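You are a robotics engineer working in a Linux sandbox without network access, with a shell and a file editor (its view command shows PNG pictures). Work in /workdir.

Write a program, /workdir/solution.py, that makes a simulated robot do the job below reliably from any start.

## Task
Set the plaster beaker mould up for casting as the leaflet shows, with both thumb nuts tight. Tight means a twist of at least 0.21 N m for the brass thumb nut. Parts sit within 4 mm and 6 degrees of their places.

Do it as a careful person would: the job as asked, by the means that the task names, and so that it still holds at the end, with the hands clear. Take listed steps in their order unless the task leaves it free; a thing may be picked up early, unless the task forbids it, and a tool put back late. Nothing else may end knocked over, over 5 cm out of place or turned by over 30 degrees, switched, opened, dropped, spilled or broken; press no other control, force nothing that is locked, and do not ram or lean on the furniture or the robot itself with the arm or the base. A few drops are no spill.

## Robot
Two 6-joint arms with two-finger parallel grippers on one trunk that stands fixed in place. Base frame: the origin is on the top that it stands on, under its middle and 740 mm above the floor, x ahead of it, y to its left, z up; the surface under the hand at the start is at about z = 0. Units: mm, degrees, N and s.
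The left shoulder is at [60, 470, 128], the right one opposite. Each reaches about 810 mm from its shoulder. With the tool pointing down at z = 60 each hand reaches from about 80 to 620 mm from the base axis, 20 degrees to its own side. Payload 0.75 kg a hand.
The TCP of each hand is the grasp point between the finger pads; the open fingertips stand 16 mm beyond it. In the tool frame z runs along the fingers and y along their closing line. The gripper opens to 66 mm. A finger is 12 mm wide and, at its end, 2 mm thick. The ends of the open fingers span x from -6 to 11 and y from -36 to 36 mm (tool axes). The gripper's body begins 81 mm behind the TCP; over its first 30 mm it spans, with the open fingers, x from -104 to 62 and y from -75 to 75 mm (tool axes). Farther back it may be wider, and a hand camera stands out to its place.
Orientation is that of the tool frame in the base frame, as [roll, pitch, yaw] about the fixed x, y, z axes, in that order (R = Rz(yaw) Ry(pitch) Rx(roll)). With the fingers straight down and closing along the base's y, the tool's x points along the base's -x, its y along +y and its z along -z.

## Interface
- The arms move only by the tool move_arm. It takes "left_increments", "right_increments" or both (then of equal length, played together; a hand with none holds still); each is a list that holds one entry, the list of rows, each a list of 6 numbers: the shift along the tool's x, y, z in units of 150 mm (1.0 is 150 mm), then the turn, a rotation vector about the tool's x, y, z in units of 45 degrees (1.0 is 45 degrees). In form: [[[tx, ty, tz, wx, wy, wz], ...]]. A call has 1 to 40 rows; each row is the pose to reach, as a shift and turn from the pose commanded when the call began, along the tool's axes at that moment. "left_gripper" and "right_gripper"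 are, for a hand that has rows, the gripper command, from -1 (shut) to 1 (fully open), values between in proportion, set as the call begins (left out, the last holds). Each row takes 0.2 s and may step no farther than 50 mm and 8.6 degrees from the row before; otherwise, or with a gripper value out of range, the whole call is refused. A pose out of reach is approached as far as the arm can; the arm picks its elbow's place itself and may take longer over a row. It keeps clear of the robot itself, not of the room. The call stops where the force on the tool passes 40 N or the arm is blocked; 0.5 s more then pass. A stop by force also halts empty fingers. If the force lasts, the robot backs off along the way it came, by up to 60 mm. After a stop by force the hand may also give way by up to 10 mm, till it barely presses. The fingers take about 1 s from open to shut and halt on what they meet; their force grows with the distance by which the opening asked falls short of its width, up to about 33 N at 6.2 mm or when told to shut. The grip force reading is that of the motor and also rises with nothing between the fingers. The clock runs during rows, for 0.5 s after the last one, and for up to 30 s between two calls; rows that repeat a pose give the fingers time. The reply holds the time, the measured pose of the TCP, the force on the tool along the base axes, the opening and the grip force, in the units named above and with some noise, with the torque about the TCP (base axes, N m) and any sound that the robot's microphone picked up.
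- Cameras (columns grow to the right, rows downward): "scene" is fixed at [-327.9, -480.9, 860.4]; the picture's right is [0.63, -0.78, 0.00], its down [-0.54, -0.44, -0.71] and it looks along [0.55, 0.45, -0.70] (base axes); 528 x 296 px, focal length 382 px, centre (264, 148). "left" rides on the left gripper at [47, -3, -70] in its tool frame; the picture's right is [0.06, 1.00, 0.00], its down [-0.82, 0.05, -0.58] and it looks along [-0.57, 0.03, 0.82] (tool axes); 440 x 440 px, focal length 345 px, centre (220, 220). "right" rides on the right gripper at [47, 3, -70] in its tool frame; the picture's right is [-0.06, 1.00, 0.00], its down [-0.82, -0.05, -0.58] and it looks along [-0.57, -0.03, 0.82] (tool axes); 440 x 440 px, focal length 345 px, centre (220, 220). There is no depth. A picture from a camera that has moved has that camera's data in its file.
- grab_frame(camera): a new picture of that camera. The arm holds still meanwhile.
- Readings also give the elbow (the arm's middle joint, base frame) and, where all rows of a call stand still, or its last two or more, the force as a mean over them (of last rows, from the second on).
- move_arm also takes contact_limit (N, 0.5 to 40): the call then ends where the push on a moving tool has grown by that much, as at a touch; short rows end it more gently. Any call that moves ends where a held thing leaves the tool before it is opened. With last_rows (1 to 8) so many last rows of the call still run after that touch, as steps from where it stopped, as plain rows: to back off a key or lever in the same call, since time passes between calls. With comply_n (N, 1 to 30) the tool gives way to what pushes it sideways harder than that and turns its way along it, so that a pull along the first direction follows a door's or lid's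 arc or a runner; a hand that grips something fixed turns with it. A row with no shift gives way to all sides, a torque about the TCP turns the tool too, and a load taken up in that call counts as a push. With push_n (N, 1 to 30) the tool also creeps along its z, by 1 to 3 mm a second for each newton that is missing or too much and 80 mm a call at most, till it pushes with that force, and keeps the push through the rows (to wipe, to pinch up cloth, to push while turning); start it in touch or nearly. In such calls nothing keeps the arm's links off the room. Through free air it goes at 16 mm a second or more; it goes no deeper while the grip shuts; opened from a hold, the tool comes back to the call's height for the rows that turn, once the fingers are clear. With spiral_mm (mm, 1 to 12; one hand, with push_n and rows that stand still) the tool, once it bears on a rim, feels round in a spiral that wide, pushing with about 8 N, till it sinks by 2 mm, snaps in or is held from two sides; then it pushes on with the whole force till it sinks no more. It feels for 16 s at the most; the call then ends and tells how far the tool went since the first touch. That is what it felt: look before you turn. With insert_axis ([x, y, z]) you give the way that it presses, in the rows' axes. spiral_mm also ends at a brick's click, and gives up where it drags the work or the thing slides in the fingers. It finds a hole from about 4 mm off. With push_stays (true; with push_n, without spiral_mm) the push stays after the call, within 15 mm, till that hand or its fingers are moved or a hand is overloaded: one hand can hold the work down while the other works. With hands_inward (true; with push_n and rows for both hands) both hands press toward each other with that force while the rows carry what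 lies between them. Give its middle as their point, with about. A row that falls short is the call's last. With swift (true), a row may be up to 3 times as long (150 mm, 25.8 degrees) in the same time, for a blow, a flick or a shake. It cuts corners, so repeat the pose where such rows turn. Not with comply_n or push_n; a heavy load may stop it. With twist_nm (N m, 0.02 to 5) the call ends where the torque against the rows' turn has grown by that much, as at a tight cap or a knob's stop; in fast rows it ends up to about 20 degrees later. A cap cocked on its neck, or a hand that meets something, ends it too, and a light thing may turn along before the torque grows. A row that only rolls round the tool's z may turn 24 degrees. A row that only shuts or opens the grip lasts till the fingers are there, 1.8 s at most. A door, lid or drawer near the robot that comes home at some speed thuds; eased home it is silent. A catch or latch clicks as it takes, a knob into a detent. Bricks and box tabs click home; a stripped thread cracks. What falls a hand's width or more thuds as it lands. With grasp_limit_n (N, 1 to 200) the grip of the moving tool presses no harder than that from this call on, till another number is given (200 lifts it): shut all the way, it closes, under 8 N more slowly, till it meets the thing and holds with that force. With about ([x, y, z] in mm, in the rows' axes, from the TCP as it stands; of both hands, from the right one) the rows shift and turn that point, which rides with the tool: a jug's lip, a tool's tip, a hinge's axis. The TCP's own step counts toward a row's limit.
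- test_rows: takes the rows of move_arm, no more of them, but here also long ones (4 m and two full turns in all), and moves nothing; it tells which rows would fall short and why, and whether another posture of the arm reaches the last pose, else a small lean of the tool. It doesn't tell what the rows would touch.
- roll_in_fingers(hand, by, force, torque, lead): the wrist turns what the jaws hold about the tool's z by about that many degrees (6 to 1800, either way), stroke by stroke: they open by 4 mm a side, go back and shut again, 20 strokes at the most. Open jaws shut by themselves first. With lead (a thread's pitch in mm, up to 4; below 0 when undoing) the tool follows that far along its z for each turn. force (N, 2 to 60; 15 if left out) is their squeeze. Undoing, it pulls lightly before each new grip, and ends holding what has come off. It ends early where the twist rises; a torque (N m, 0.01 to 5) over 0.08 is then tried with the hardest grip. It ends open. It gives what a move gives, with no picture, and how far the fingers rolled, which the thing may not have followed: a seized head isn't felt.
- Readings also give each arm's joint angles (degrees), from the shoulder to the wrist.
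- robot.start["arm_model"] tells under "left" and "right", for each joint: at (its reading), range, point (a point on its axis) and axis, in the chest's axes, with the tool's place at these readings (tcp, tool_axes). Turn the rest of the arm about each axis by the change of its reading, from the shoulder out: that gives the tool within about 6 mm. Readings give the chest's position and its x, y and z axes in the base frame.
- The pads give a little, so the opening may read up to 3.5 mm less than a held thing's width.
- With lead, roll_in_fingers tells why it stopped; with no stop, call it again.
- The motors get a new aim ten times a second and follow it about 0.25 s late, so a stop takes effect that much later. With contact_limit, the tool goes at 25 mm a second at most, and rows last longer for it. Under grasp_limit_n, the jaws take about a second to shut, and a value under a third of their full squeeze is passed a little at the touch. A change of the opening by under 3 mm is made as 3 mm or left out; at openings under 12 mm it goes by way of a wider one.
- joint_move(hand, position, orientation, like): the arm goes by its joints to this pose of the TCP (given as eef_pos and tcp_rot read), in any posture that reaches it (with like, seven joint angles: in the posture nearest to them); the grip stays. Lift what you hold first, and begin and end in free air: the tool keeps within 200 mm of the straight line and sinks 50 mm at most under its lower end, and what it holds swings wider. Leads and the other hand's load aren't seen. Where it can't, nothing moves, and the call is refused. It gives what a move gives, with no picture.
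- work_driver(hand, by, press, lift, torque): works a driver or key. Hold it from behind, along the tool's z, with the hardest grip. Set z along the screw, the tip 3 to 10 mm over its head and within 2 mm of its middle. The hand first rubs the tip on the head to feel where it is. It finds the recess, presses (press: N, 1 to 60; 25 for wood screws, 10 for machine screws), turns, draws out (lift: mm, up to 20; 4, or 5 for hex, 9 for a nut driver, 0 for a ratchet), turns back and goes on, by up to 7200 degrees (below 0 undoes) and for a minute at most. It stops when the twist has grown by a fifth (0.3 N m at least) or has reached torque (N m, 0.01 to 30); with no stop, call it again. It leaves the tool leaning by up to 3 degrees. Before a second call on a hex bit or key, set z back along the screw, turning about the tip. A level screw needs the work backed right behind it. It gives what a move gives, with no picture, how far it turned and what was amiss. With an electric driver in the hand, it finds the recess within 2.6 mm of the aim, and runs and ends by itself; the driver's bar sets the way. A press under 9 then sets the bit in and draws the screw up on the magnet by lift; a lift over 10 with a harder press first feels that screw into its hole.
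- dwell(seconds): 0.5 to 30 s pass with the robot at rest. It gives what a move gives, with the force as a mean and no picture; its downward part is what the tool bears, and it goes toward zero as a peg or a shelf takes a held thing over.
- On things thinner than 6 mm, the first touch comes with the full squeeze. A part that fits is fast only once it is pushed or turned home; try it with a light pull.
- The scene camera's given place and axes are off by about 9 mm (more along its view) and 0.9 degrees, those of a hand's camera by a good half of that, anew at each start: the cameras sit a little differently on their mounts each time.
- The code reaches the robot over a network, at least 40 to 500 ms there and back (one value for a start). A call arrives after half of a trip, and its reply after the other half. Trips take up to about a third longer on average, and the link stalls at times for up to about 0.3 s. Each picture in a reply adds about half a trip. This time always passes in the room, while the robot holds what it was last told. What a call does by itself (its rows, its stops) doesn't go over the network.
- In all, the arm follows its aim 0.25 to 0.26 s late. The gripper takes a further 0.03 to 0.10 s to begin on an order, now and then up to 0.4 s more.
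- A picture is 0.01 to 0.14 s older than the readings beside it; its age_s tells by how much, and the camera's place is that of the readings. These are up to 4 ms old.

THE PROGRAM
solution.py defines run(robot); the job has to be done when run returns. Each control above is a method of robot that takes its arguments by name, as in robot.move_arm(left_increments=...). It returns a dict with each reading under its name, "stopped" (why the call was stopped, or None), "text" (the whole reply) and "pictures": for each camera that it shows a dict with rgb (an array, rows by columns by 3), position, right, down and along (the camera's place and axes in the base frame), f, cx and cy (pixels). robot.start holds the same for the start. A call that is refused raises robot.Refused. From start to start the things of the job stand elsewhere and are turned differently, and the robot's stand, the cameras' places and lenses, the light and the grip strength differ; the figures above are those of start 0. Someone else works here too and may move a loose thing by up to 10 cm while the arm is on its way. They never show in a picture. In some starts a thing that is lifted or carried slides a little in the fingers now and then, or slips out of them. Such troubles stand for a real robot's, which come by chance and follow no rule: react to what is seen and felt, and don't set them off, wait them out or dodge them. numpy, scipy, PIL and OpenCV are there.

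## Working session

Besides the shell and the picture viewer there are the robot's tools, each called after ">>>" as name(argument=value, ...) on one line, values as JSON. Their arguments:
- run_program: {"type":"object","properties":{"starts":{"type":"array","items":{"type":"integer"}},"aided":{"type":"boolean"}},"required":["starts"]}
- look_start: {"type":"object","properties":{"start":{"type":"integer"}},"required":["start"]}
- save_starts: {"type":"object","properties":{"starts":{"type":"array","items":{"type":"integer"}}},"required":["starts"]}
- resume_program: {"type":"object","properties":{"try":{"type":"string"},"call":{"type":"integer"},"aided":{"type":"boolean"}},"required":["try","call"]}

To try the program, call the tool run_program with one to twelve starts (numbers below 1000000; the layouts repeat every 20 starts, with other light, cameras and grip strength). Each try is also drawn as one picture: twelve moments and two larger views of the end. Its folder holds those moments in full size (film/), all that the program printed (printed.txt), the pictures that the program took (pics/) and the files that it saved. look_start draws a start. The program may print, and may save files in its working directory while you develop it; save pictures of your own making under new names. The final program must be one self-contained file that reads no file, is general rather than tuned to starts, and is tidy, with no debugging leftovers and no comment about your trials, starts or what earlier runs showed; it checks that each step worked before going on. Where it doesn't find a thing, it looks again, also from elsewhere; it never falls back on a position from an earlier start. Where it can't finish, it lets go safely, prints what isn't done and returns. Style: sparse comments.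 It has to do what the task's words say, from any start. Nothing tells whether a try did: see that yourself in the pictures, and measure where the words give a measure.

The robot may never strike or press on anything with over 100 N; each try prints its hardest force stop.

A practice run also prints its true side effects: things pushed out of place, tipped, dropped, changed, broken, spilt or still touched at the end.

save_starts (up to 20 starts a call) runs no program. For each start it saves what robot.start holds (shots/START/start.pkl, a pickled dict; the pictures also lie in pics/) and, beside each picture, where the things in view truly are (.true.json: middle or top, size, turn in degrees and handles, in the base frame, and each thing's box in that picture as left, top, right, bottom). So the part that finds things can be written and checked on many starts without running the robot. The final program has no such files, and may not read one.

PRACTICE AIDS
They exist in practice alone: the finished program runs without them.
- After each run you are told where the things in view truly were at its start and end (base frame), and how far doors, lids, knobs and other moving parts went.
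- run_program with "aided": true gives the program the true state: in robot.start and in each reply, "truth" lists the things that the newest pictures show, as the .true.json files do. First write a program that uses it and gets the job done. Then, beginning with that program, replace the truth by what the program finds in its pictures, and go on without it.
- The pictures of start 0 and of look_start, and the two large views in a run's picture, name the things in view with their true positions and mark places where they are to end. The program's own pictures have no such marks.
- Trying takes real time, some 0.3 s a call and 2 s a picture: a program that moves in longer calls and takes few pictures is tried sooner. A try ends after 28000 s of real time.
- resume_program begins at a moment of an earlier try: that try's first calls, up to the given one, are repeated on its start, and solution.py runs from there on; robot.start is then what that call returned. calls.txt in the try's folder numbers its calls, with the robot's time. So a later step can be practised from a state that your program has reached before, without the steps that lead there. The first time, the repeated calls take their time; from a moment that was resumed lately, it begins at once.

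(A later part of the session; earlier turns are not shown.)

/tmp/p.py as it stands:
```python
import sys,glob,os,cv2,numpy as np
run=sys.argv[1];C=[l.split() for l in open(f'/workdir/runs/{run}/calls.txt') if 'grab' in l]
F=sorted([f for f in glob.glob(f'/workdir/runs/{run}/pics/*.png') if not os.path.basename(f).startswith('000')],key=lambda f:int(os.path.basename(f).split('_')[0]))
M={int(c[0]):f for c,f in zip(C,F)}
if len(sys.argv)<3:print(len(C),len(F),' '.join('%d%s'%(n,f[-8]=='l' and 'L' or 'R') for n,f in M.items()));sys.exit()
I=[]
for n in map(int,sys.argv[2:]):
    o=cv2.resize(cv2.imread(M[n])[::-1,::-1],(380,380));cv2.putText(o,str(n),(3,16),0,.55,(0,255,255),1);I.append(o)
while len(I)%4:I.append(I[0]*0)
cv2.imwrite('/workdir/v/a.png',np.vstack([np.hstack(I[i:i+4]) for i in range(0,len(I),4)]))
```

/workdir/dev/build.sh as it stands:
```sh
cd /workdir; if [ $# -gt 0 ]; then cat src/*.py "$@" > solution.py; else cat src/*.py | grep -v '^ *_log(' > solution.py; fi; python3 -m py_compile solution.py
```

View /workdir/v/a.png

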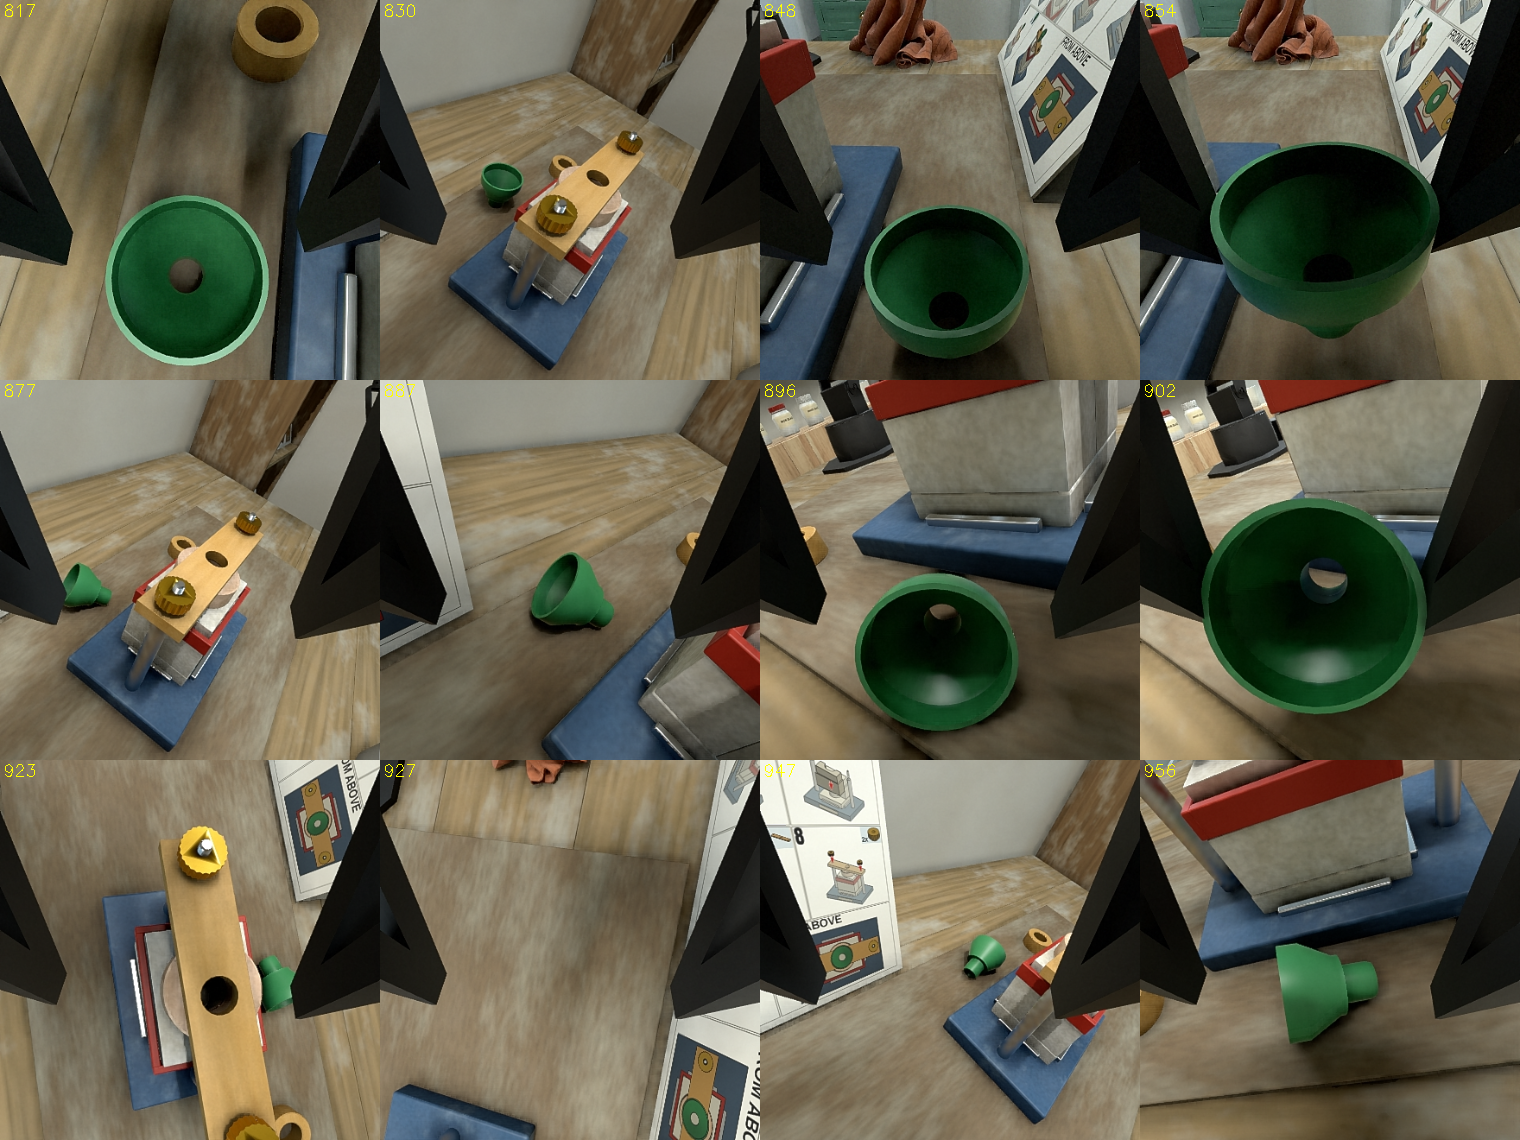

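```bash
cd /workdir; sed -n 954,1040p runs/045_start200/calls.txt | awk '{printf "%s:%d%s ", $1,$2,substr($4,1,1)}'; sed -n 818,826p runs/045_start200/calls.txt; python3 /tmp/p.py 045_start200 960 962 968 970 986 990 1003 1008 1010 1021 1031 1036; cat src/h_eyes.py
```

```text
954:1913g 955:1915m 956:1916g 957:1928m 958:1932m 959:1938m 960:1938g 961:1940m 962:1941g 963:1942m 964:1944m 965:1947m 966:1948d 967:1950m 968:1951g 969:1958m 970:1958g 971:1960m 972:1961m 973:1962m 974:1963m 975:1964m 976:1965m 977:1966m 978:1971m 979:1972m 980:1976m 981:1977m 982:1978m 983:1982m 984:1983m 985:1984m 986:1984g 987:1986m 988:1990m 989:1992m 990:1993g 991:1995m 992:1996m 993:1997m 994:1998m 995:1999m 996:2000m 997:2002m 998:2003m 999:2004m 1000:2006m 1001:2007m 1002:2008m 1003:2008g 1004:2010m 1005:2012m 1006:2014m 1007:2017m 1008:2017g 1009:2024m 1010:2024g 1011:2030m 1012:2034m 1013:2034g 1014:2040m 1015:2041g 1016:2043m 1017:2043g 1018:2050m 1019:2050g 1020:2053m 1021:2054g 1022:2059m 1023:2059g 1024:2066m 1025:2066g 1026:2073m 1027:2073g 1028:2078m 1029:2078g 1030:2088m 1031:2088g 1032:2095m 1033:2099m 1034:2099g 1035:2102m 1036:2102g 1037:2109m 1038:2111m 1039:2111g 1040:2119m 818 1595.5 s move_arm
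819 1597.5 s move_arm
820 1600.0 s move_arm
821 1601.4 s dwell
822 1604.9 s move_arm
823 1606.4 s move_arm
824 1613.4 s move_arm
825 1614.5 s joint_move
826 1615.9 s move_arm
# ---------------------------------------------------------------- looking

REST = (0, 200, 300, -18)
SURVEY = [(35, 200, 300, -18), (70, 200, 300, -18), (70, 380, 290, -10), (48, 380, 290, -10), (25, 350, 290, -14)]
GOOD_FIT = 0.52


def upright(T, about):
    """The pose T, turned about that point of it till its z is up."""
    centre, axis = pose(point(T, about)), unit(np.cross(T[:3, 2], UP))
    return centre @ pose(turn=axis * tilt(T)) @ inv(centre) @ T


def leaflets(views):
    return [Thing(LEAFLET, where) for _, where in candidates(LEAFLET, views, spin(1, 27), range(-20, 21, 2), 1)]


class Scout(Room):
    """Moves the cameras about and keeps the room's picture up to date."""

    def __init__(self, hands):
        super().__init__(hands)
        self.calibration = Calibration(hands)
        self.base = Thing(BASE, self.calibration.base(), self.calibration.base)

    def go(self, hand, q, **options):
        self.park(hand.other)
        self.travel(hand, q, **options)

    def park(self, hand):
        if abs(hand.joints - hand.posture(*REST)).max() > 10:
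            self.travel(hand, hand.posture(*REST))

    def travel(self, hand, q, opening=None):
        """Goes by a free way. The fingers take the opening once they are up."""
        up, across, down = self.route(hand, q)
        if len(up) and opening is not None and abs(opening - hand.width) > 3:
            hand.swing(up)
            up = []
        if not hand.aim_known:
            hand.swing(up, across, opening=opening)
            hand.take_aim()
            up, across = [], across[-1:]
        hand.swing(up, across, down, opening=opening)

    def view_of(self, hand, target, distances, worth):
        """Looks at the target from the free place that is worth most, by its camera pose and joints."""
        lean, sway, roll, distance = np.array(list(product(range(-20, 50, 5), range(-30, 31, 10),
                                                           range(-135, 136, 45), distances))).T
        T = hand.bearing(target) @ spin(1, -lean) @ spin(0, sway) @ DOWN @ spin(2, roll)
        cameras = T @ hand.mount()
        T[:, :3, 3] = target - cameras[:, :3, 3] - distance[:, None] * (cameras[:, :3, :3] @ (0, -0.12, 0.99))
        q = hand.solve(T)
        q = q[hand.reaches(q, 3)]
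        for k in np.argsort(-worth(hand.camera(q), q))[:300]:
            if self.arm_gap(hand, q[k]) > 35:
                self.go(hand, q[k], opening=WIDEST)
                return [hand.look()]
        return []

    def another_view(self, hand, thing, target, distance, views):
        """Looks at a thing's place from near by, where nothing is in the way, and unlike the views so far."""
        spots = target + 0.2 * thing.shape.size * spin(2, np.arange(0, 360, 90))[:, :3, 0]

        def worth(cameras, q):
            eyes = cameras[:, :3, 3]
            ways = unit(eyes - target)
            value = -norm((q - hand.joints) * (1, 1, 1, 1, 1, 0.3), axis=1) - 150 * ramp(ways[:, 2], 0.7, 0)
            for view in views:
                value -= 150 * ramp(ways @ unit(view.camera[:3, 3] - target), 0.6, 1)
            for other, spot in product(self.besides(thing), spots):
                back = inv(other.pose)
                value -= 25 * other.shape.hides(apply(back, eyes), point(back, spot))
            return value

        return self.view_of(hand, target, distance * np.array([1, 1.15, 1.3]), worth)

    def views_round(self, thing, target, distance, count):
        views = []
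        for hand in sorted(count * self.hands, key=lambda hand: norm(hand.shoulder - target)):
            views += self.another_view(hand, thing, target, distance, views) if len(views) < count else []
        return views

    def bench_views(self, thing):
        return [view for side, (x, y) in product(SIDES, [(200, 330), (430, 330), (430, 90), (200, 90)])
                for view in self.views_round(thing, np.array([x, y * side, 30.0]), 300, 1)]

    def overview(self, shift=0):
        views = []
        for hand in self.hands:
            self.park(hand.other)
            self.park(hand)
            for bearing, *place in SURVEY:
                hand.swing([hand.posture(bearing + shift, *place)])
                views.append(hand.look())
            hand.swing([hand.posture(*REST)])
        return views

    def survey(self):
        for hand in self.hands:
            rest = hand.posture(*REST)
            hand.swing([np.r_[hand.joints[0], rest[1:5], hand.joints[5]]], [rest])
            hand.take_aim()
        views = []
        for shift in (0, 8, -8):
            views += self.overview(shift)
            try:
                for hand in self.hands:
                    self.calibration.see_fingers([view for view in views if view.arm is hand])
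                self.find_base(views)
                return views
            except Trouble as trouble:
                failure = trouble
        raise failure

    def find_base(self, views):
        found = candidates(PLATE, views, pose(BOARD_TOP * UP), range(0, 180, 4), 1)
        if not found:
            raise Trouble("the base is not in sight")
        self.calibration.x[-3:] = *found[0][1][:2, 3], heading(found[0][1])
        self.things = [self.base] + leaflets(views)
        close = []
        for hand, (roll, lean) in product(self.hands, [(-135, 25), (-45, 10), (45, 10), (135, 25)]):
            for view in self.view_of(hand, point(self.base.pose, 48 * UP), (300, 330, 360), lambda _, q: -abs(
                    q[:, 5] - roll) - abs(180 - q[:, [1, 2, 4]].sum(1) - lean) - 0.4 * abs(q[:, 3])):
                close.append((view, self.calibration.see_base(view)))
        for view in [view for view, fit in close if not fit] + views:
            self.calibration.see_base(view)
        if {view.arm for view, fit in close if fit} != set(self.hands):
            raise Trouble("the base doesn't show clearly")
        views += [view for view, _ in close]
        self.things = [self.base] + leaflets(views)
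        self.level += list(apply(self.base.pose, 0.6 * PLATE.inner)[:, :2])

    def find_label(self, views):
        """Turns the base's frame so that the label is on its -y side."""
        faces = np.array([[(x, 69.8 * side, z) for x in range(-40, 41, 5) for z in (8, 12)] for side in SIDES])

        def size(cameras, side):
            eye = point(inv(self.base.pose) @ cameras, (0, 0, 0)) - (0, 70 * side, 10)
            return 7000 * side * eye[..., 1] / norm(eye, axis=-1) ** 2

        for attempt in range(5):
            vote = 0
            for view, (side, face) in product(views, zip(SIDES, faces)):
                camera, spots = view.camera, apply(self.base.pose, face)
                at = view.index(view.pixels(apply(inv(camera), spots)))
                shown = view.free[at]
                for thing in self.besides(self.base):
                    back = inv(thing.pose)
                    shown &= ~thing.shape.hides(apply(back, spots), point(back, camera[:3, 3]), -3)
                vote += side * max(0, size(camera, side) - 5) * (shown * (2 * view.colour("blue", at) - 1)).mean()
            if abs(vote) > 1.5:
                self.calibration.x[-1] += 180 * (vote < 0)
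                return
            side = SIDES[(self.base.pose[0, 1] < 0) ^ (attempt // 2 % 2)]
            target = point(self.base.pose, (0, 70 * side, 10))
            hand = sorted(self.hands, key=lambda h: -size(pose(h.shoulder), side))[attempt % 2]
            views += self.view_of(hand, target, (220, 270, 320), lambda cameras, _: size(cameras, side))
        raise Trouble("the base's label doesn't show")

    def levelled(self, fit, others):
        """The fitted pose, or the level one next to it if that suits as well."""
        if tilt(fit.pose) > 25:
            return fit.pose
        level = Fit(fit.shape, [view for view, _, _ in fit.views], upright(fit.pose, fit.shape.hi * UP),
                    [3, 3, 3, 0.2, 0.2, fit.doubt[5, 5] ** 0.5], others).adjust()
        return level.pose if level.quality > fit.quality - 0.04 else fit.pose

    def find_parts(self, views, parts):
        order = [FOOT, HALF, COLLAR, BAR, HOOP, FUNNEL, NUT]
        self.things += parts
        for part in sorted(parts, key=lambda part: order.index(part.shape)):
            for fit in search(part.shape, views, self.besides(), part.kind.turns)[:1]:
                if fit.quality > GOOD_FIT:
                    part.found(self.levelled(fit, self.besides()))
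            for fit in search(RING, views, self.besides(), [0])[:1] if part.shape is FUNNEL else []:
                if fit.quality > GOOD_FIT and len(fit.views) > 1:
                    self.things.append(Thing(RING, self.levelled(fit, self.besides())))
        self.level += [thing.middle[:2] for thing in self.besides() if tilt(thing.pose) < 2 and thing.pose[2, 3] > 8]

    def relocate(self, part):
        """Finds a lost part, looking where it was and then all over the bench."""
        def hunt(views):
            return search(part.shape, views, self.besides(), part.kind.turns, True) if views else []

        views, tried = self.views_round(part, part.middle, 270, 2) if part.middle[2] > -100 else [], []
        for attempt in range(5):
            views += self.bench_views(part) if attempt == 1 else []
            places = [point(fit.pose, part.shape.middle) for fit in hunt(views) if fit.quality > 0.35]
            for place in [place for place in places if all(norm(place - other) > 40 for other in tried)][:1]:
                close = self.views_round(part, place, 130 + 0.55 * part.shape.size, 3)
                fits = [fit for fit in hunt(close) if fit.quality > GOOD_FIT and len(fit.views) > 1]
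                if fits:
                    fit = max(fits, key=lambda fit: fit.evidence)
                    _log("hunt %.2f/%d" % (fit.quality, len(fit.views)), fit=fit)
                    return part.found(self.levelled(fit, self.besides()))
                views, tried = views + close, tried + [place]
        raise Trouble(f"the {part.name} is not in sight")

    def check_base(self):
        """Looks at the base, and for it if it has gone from its place. Returns the views."""
        for _ in range(3):
            self.calibration.loosen(1, 0.5)
            views = self.views_round(self.base, point(self.base.pose, 80 * UP), 270, 2)
            if any([self.calibration.see_base(view, self.besides(self.base)) for view in views]):
                return views
            for _, T in candidates(PLATE, self.overview(), pose(BOARD_TOP * UP), range(0, 180, 4), 1):
                turn = (heading(inv(self.base.pose) @ T) + 90) % 180 - 90
                self.calibration.x[-3:] += *(T - self.base.pose)[:2, 3], turn
                self.calibration.loosen(15, 6)
        raise Trouble("the base is not in sight")

    def refit(self, part, views, shift, turn, guesses=(), ways=()):
        """The part's best fit near its known pose or near one of the guesses. Ways are further likely nudges."""
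        doubt = np.diag([shift] * 3 + [turn, turn, turn if len(part.kind.turns) > 1 else 0.01]) ** 2
        doubt, fits = doubt + sum(np.outer(way, way) for way in ways), []
        for guess, seed in product([part.pose, *guesses], range(3)):
            fit = Fit(part.shape, views, guess, doubt, self.besides(part))
            fits.append(fit.explore(seed=seed).adjust() if seed else fit.adjust((8, 5, 3, 2)))
        return max(fits, key=lambda fit: fit.quality - 0.005 * fit.x @ inv(doubt) @ fit.x)

    def track(self, part, view, spans, ways=()):
        """The part's fit within the first span of shift and turn, or within a wider one if that gains enough."""
        fit = self.refit(part, [view], *spans[0])
        for shift, turn, gain in spans[1:]:
            if fit.quality < 1 - 2.5 * gain:
                wider = self.refit(part, [view], shift, turn, ways=ways)
                fit = wider if wider.quality > fit.quality + gain else fit
        return fit
```

View /workdir/v/a.png

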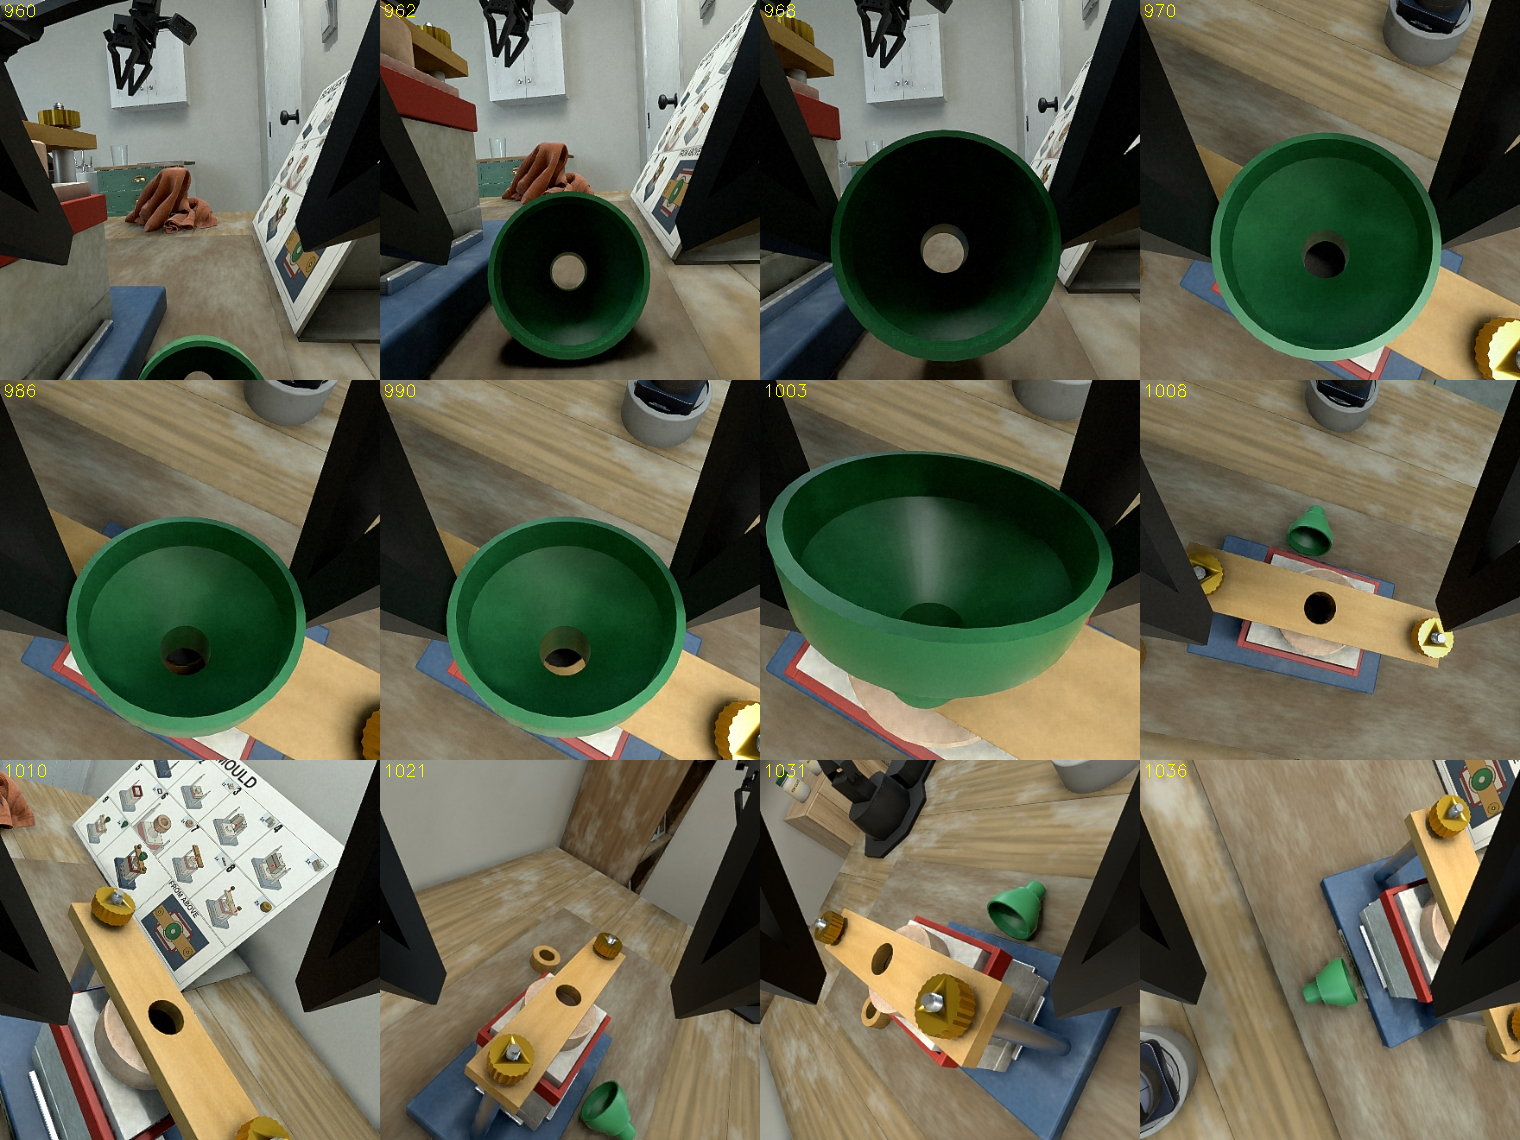

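```bash
cd /workdir; grep -c joint_move runs/045_start20*/calls.txt runs/038_*/calls.txt | tr '\n' ' '; grep joint_move runs/045_start200/calls.txt | tr '\n' ' '; grep -n "FUNNEL" src/b_shapes.py; cat > solution.py <<'E'
def run(robot):
    s=robot.start
    print(s['stopped'],{k:s[k] for k in s if 'width' in k or 'grasp' in k or 'eef' in k or 'rot' in k or 'sound' in k});print([l for l in s['text'].split('\n') if not l.startswith(('left_','right_','chest','time'))])
E
```

```text
runs/045_start200/calls.txt:8 runs/045_start201/calls.txt:6 runs/045_start202/calls.txt:4 runs/045_start203/calls.txt:6 runs/045_start204/calls.txt:2 runs/045_start205/calls.txt:8 runs/045_start206/calls.txt:6 runs/045_start207/calls.txt:2 runs/045_start208/calls.txt:2 runs/045_start209/calls.txt:2 runs/038_start100/calls.txt:2 runs/038_start102/calls.txt:2 runs/038_start104/calls.txt:2 runs/038_start105/calls.txt:2 runs/038_start106/calls.txt:2 runs/038_start107/calls.txt:4 runs/038_start113/calls.txt:2 runs/038_start115/calls.txt:2 runs/038_start116/calls.txt:2 runs/038_start119/calls.txt:2 2 6.0 s joint_move 4 10.9 s joint_move 825 1614.5 s joint_move 828 1620.9 s joint_move 857 1698.2 s joint_move 875 1727.6 s joint_move 906 1818.0 s joint_move 932 1865.8 s joint_move 150:FUNNEL = Shape("green", [Round(11, (0, 20)), Round(15.5, (20, 24)), Round(15.5, (24, 42), top=28), Round(28, (42, 54))],
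```

>>> resume_program(try="045_start200", call=822)

```text
start 200: the program ran to its end; ended at 1605 s after 0 calls; force stops 0; side effects: none; picture: runs/046_start200/film.png
truly, at the start (base frame, mm): mould clamp base middle [325.0, 25.0, 101.0], turned -90.0 degrees; plaster foot block middle [410.0, 315.0, 29.0], turned -90.0 degrees; plaster mould half middle [269.0, 316.0, 50.0], turned -22.0 degrees; plaster mould half middle [133.0, 261.0, 45.0], turned -57.0 degrees; mould hoop middle [389.0, -351.0, 20.0], turned 28.0 degrees; plaster pouring collar middle [382.0, 199.0, 28.0], turned -144.0 degrees; wooden clamp bar middle [167.0, -244.0, 18.0], turned -20.0 degrees; slip funnel middle [443.0, -2.0, 39.0], turned -104.0 degrees; brass thumb nut middle [272.0, -133.0, 21.0], turned -13.0 degrees; brass thumb nut middle [354.0, -227.0, 21.0], turned -152.0 degrees; mould board middle [325.0, 25.0, 6.0], turned -90.0 degrees; wooden funnel ring middle [415.0, -150.0, 24.0], turned -90.0 degrees; mould leaflet middle [591.0, 320.0, 133.0], turned -90.0 degrees
truly, at the end (base frame, mm): mould clamp base middle [325.0, 25.0, 101.0], turned -90.0 degrees; plaster foot block middle [325.0, 26.0, 50.0], turned -90.0 degrees; plaster mould half middle [302.0, 27.0, 91.0], turned 89.0 degrees; plaster mould half middle [346.0, 26.0, 91.0], turned -91.0 degrees; mould hoop middle [324.0, 27.0, 112.0], turned -91.0 degrees; plaster pouring collar middle [325.0, 27.0, 137.0], turned -128.0 degrees; wooden clamp bar middle [324.0, 25.0, 159.0], turned 90.0 degrees; slip funnel middle [442.0, 0.0, 39.0], turned -106.0 degrees; brass thumb nut middle [325.0, -63.0, 174.0], turned -16.0 degrees; brass thumb nut middle [325.0, 113.0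, 174.0], turned -178.0 degrees; mould board middle [325.0, 25.0, 6.0], turned -90.0 degrees; wooden funnel ring middle [415.0, -150.0, 24.0], turned -90.0 degrees; orange t-shirt middle [309.0, 571.0, 35.0], its own corners (two of the hem, then the upper outer ends) [[229.0, 576.0, 2.0], [306.0, 595.0, 2.0], [326.0, 471.0, 1.0], [249.0, 643.0, 3.0]], the middle of its top edge [402.0, 519.0, 2.0], 18% lying open; mould leaflet middle [591.0, 320.0, 133.0], turned -90.0 degrees
stopped in row 6 (right hand): the held thing left the tool; the commanded pose is now the measured one {'left_eef_pos': [261.5, 470.2, 300.0], 'left_tcp_rot': [-179.7, -16.7, 179.6], 'left_width': 66.1, 'left_grasp_force': 0.1, 'right_eef_pos': [445.4, -2.9, 90.0], 'right_tcp_rot': [179.2, -17.9, 103.0], 'right_width': 29.4, 'right_grasp_force': 0.0}
["right joints allow a turn about the tool's z of: [50.0, -290.0]", 'stopped in row 6 (right hand): the held thing left the tool; the commanded pose is now the measured one']
```

>>> resume_program(try="045_start200", call=855)

```text
start 200: the program ran to its end; ended at 1692 s after 0 calls; force stops 0; side effects: mould funnel is still touched; picture: runs/047_start200/film.png
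truly, at the start (base frame, mm): mould clamp base middle [325.0, 25.0, 101.0], turned -90.0 degrees; plaster foot block middle [410.0, 315.0, 29.0], turned -90.0 degrees; plaster mould half middle [269.0, 316.0, 50.0], turned -22.0 degrees; plaster mould half middle [133.0, 261.0, 45.0], turned -57.0 degrees; mould hoop middle [389.0, -351.0, 20.0], turned 28.0 degrees; plaster pouring collar middle [382.0, 199.0, 28.0], turned -144.0 degrees; wooden clamp bar middle [167.0, -244.0, 18.0], turned -20.0 degrees; slip funnel middle [443.0, -2.0, 39.0], turned -104.0 degrees; brass thumb nut middle [272.0, -133.0, 21.0], turned -13.0 degrees; brass thumb nut middle [354.0, -227.0, 21.0], turned -152.0 degrees; mould board middle [325.0, 25.0, 6.0], turned -90.0 degrees; wooden funnel ring middle [415.0, -150.0, 24.0], turned -90.0 degrees; mould leaflet middle [591.0, 320.0, 133.0], turned -90.0 degrees
truly, at the end (base frame, mm): mould clamp base middle [325.0, 25.0, 101.0], turned -90.0 degrees; plaster foot block middle [325.0, 26.0, 50.0], turned -90.0 degrees; plaster mould half middle [302.0, 27.0, 91.0], turned 89.0 degrees; plaster mould half middle [346.0, 26.0, 91.0], turned -91.0 degrees; mould hoop middle [324.0, 27.0, 112.0], turned -91.0 degrees; plaster pouring collar middle [325.0, 27.0, 137.0], turned -128.0 degrees; wooden clamp bar middle [324.0, 25.0, 159.0], turned 90.0 degrees; slip funnel middle [324.0, 24.0, 213.0], turned -113.0 degrees; brass thumb nut middle [325.0, -63.0, 174.0], turned -16.0 degrees; brass thumb nut middle [325.0, 113.0, 174.0], turned -178.0 degrees; mould board middle [325.0, 25.0, 6.0], turned -90.0 degrees; orange t-shirt middle [309.0, 571.0, 35.0], its own corners (two of the hem, then the upper outer ends) [[229.0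, 576.0, 2.0], [306.0, 595.0, 2.0], [326.0, 471.0, 1.0], [249.0, 643.0, 3.0]], the middle of its top edge [402.0, 519.0, 2.0], 18% lying open; wooden funnel ring middle [415.0, -150.0, 24.0], turned -90.0 degrees; mould leaflet middle [591.0, 320.0, 133.0], turned -90.0 degrees
None {'left_eef_pos': [263.3, 470.0, 297.1], 'left_tcp_rot': [-179.8, -17.2, 179.8], 'left_width': 66.1, 'left_grasp_force': 0.1, 'right_eef_pos': [323.2, 25.9, 241.9], 'right_tcp_rot': [-179.2, 18.5, -89.7], 'right_width': 55.2, 'right_grasp_force': 9.3}
["right joints allow a turn about the tool's z of: [200.0, -140.0]"]
```

```bash
cd /workdir; sh dev/build.sh; for s in 201 202 203 205 206; do echo "== $s"; for n in $(grep joint_move runs/045_start$s/calls.txt | awk '$1>5{print $1}'); do echo -n "$n: "; sed -n $((n-12)),$((n+6))p runs/045_start$s/calls.txt | awk '{printf "%s%s ", substr($4,1,1)=="g"?$1:"",substr($4,1,1)}'; echo; done; done; grep -c "left the tool" runs/0[34]*/log.txt | grep -v ":0"; grep -h "left the tool" runs/0[34]*/log.txt | cut -c1-110 | head -40
```

```text
== 201
173: 161g m 163g m m m d m 169g m m m j m m j m 178g m 
176: m m m d m 169g m m m j m m j m 178g m 180g m 182g 
427: 415g m 417g m m m d m 423g m m m j m m j m 432g m 
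430: m m m d m 423g m m m j m m j m 432g m m 435g m 
== 202
577: m 566g m 568g m m m d m 574g m m j m m j m 582g m 
580: 568g m m m d m 574g m m j m m j m 582g m 584g m m 
== 203
169: m 158g m 160g m m m d m 166g m m j m 171g m 173g m 175g 
185: 173g m 175g m 177g m 179g m m 182g m m j m 187g m 189g m m 
205: m 194g m 196g m m m d m 202g m m j m m j m 210g m 
208: 196g m m m d m 202g m m j m m j m 210g m 212g m m 
== 205
344: 332g m 334g m 336g m m m d m m m j m 346g m 348g m m 
351: m d m m m j m 346g m 348g m m j m 353g m 355g m 357g 
376: 364g m 366g m m m d m 372g m m m j m 378g m 380g m m 
383: m 372g m m m j m 378g m 380g m m j m 385g m 387g m 389g 
407: m m 397g m 399g m m m d m m m j m 409g m 411g m m 
414: m d m m m j m 409g m 411g m m j m 416g m 418g m 420g 
== 206
118: m 107g m 109g m m m d m 115g m m j m 120g m m 123g m 
166: m m m 157g m m m m m 163g m m j m 168g m 170g m m 
179: m 168g m 170g m m m d m 176g m m j m m j m 184g m 
182: 170g m m m d m 176g m m j m m j m 184g m 186g m m 
```

```bash
cd /workdir; cat > dev/pics.py <<'E'
# usage: pics.py RUN:call,call RUN:call ... (final-build runs) -> v/a.png
import sys,glob,os,cv2,numpy as np
I=[]
for a in sys.argv[1:]:
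    run,ns=a.split(':');C=[l.split() for l in open(f'/workdir/runs/{run}/calls.txt') if 'grab' in l]
    F=sorted([f for f in glob.glob(f'/workdir/runs/{run}/pics/*.png') if not os.path.basename(f).startswith('000')],key=lambda f:int(os.path.basename(f).split('_')[0]))
    M={int(c[0]):f for c,f in zip(C,F)}
    for n in map(int,ns.split(',')):
        o=cv2.resize(cv2.imread(M[n])[::-1,::-1],(250,250));cv2.putText(o,run[-3:]+':'+str(n),(3,16),0,.55,(0,255,255),1);I.append(o)
while len(I)%6:I.append(I[0]*0)
cv2.imwrite('/workdir/v/a.png',np.vstack([np.hstack(I[i:i+6]) for i in range(0,len(I),6)]))
E
python3 dev/pics.py 045_start201:169,178,423,432 045_start202:574,582 045_start203:166,171,182,187,202,210 045_start205:336,346,366,372,378,399,409 045_start206:115,120,163,168,176
```

```text
(no output)
```

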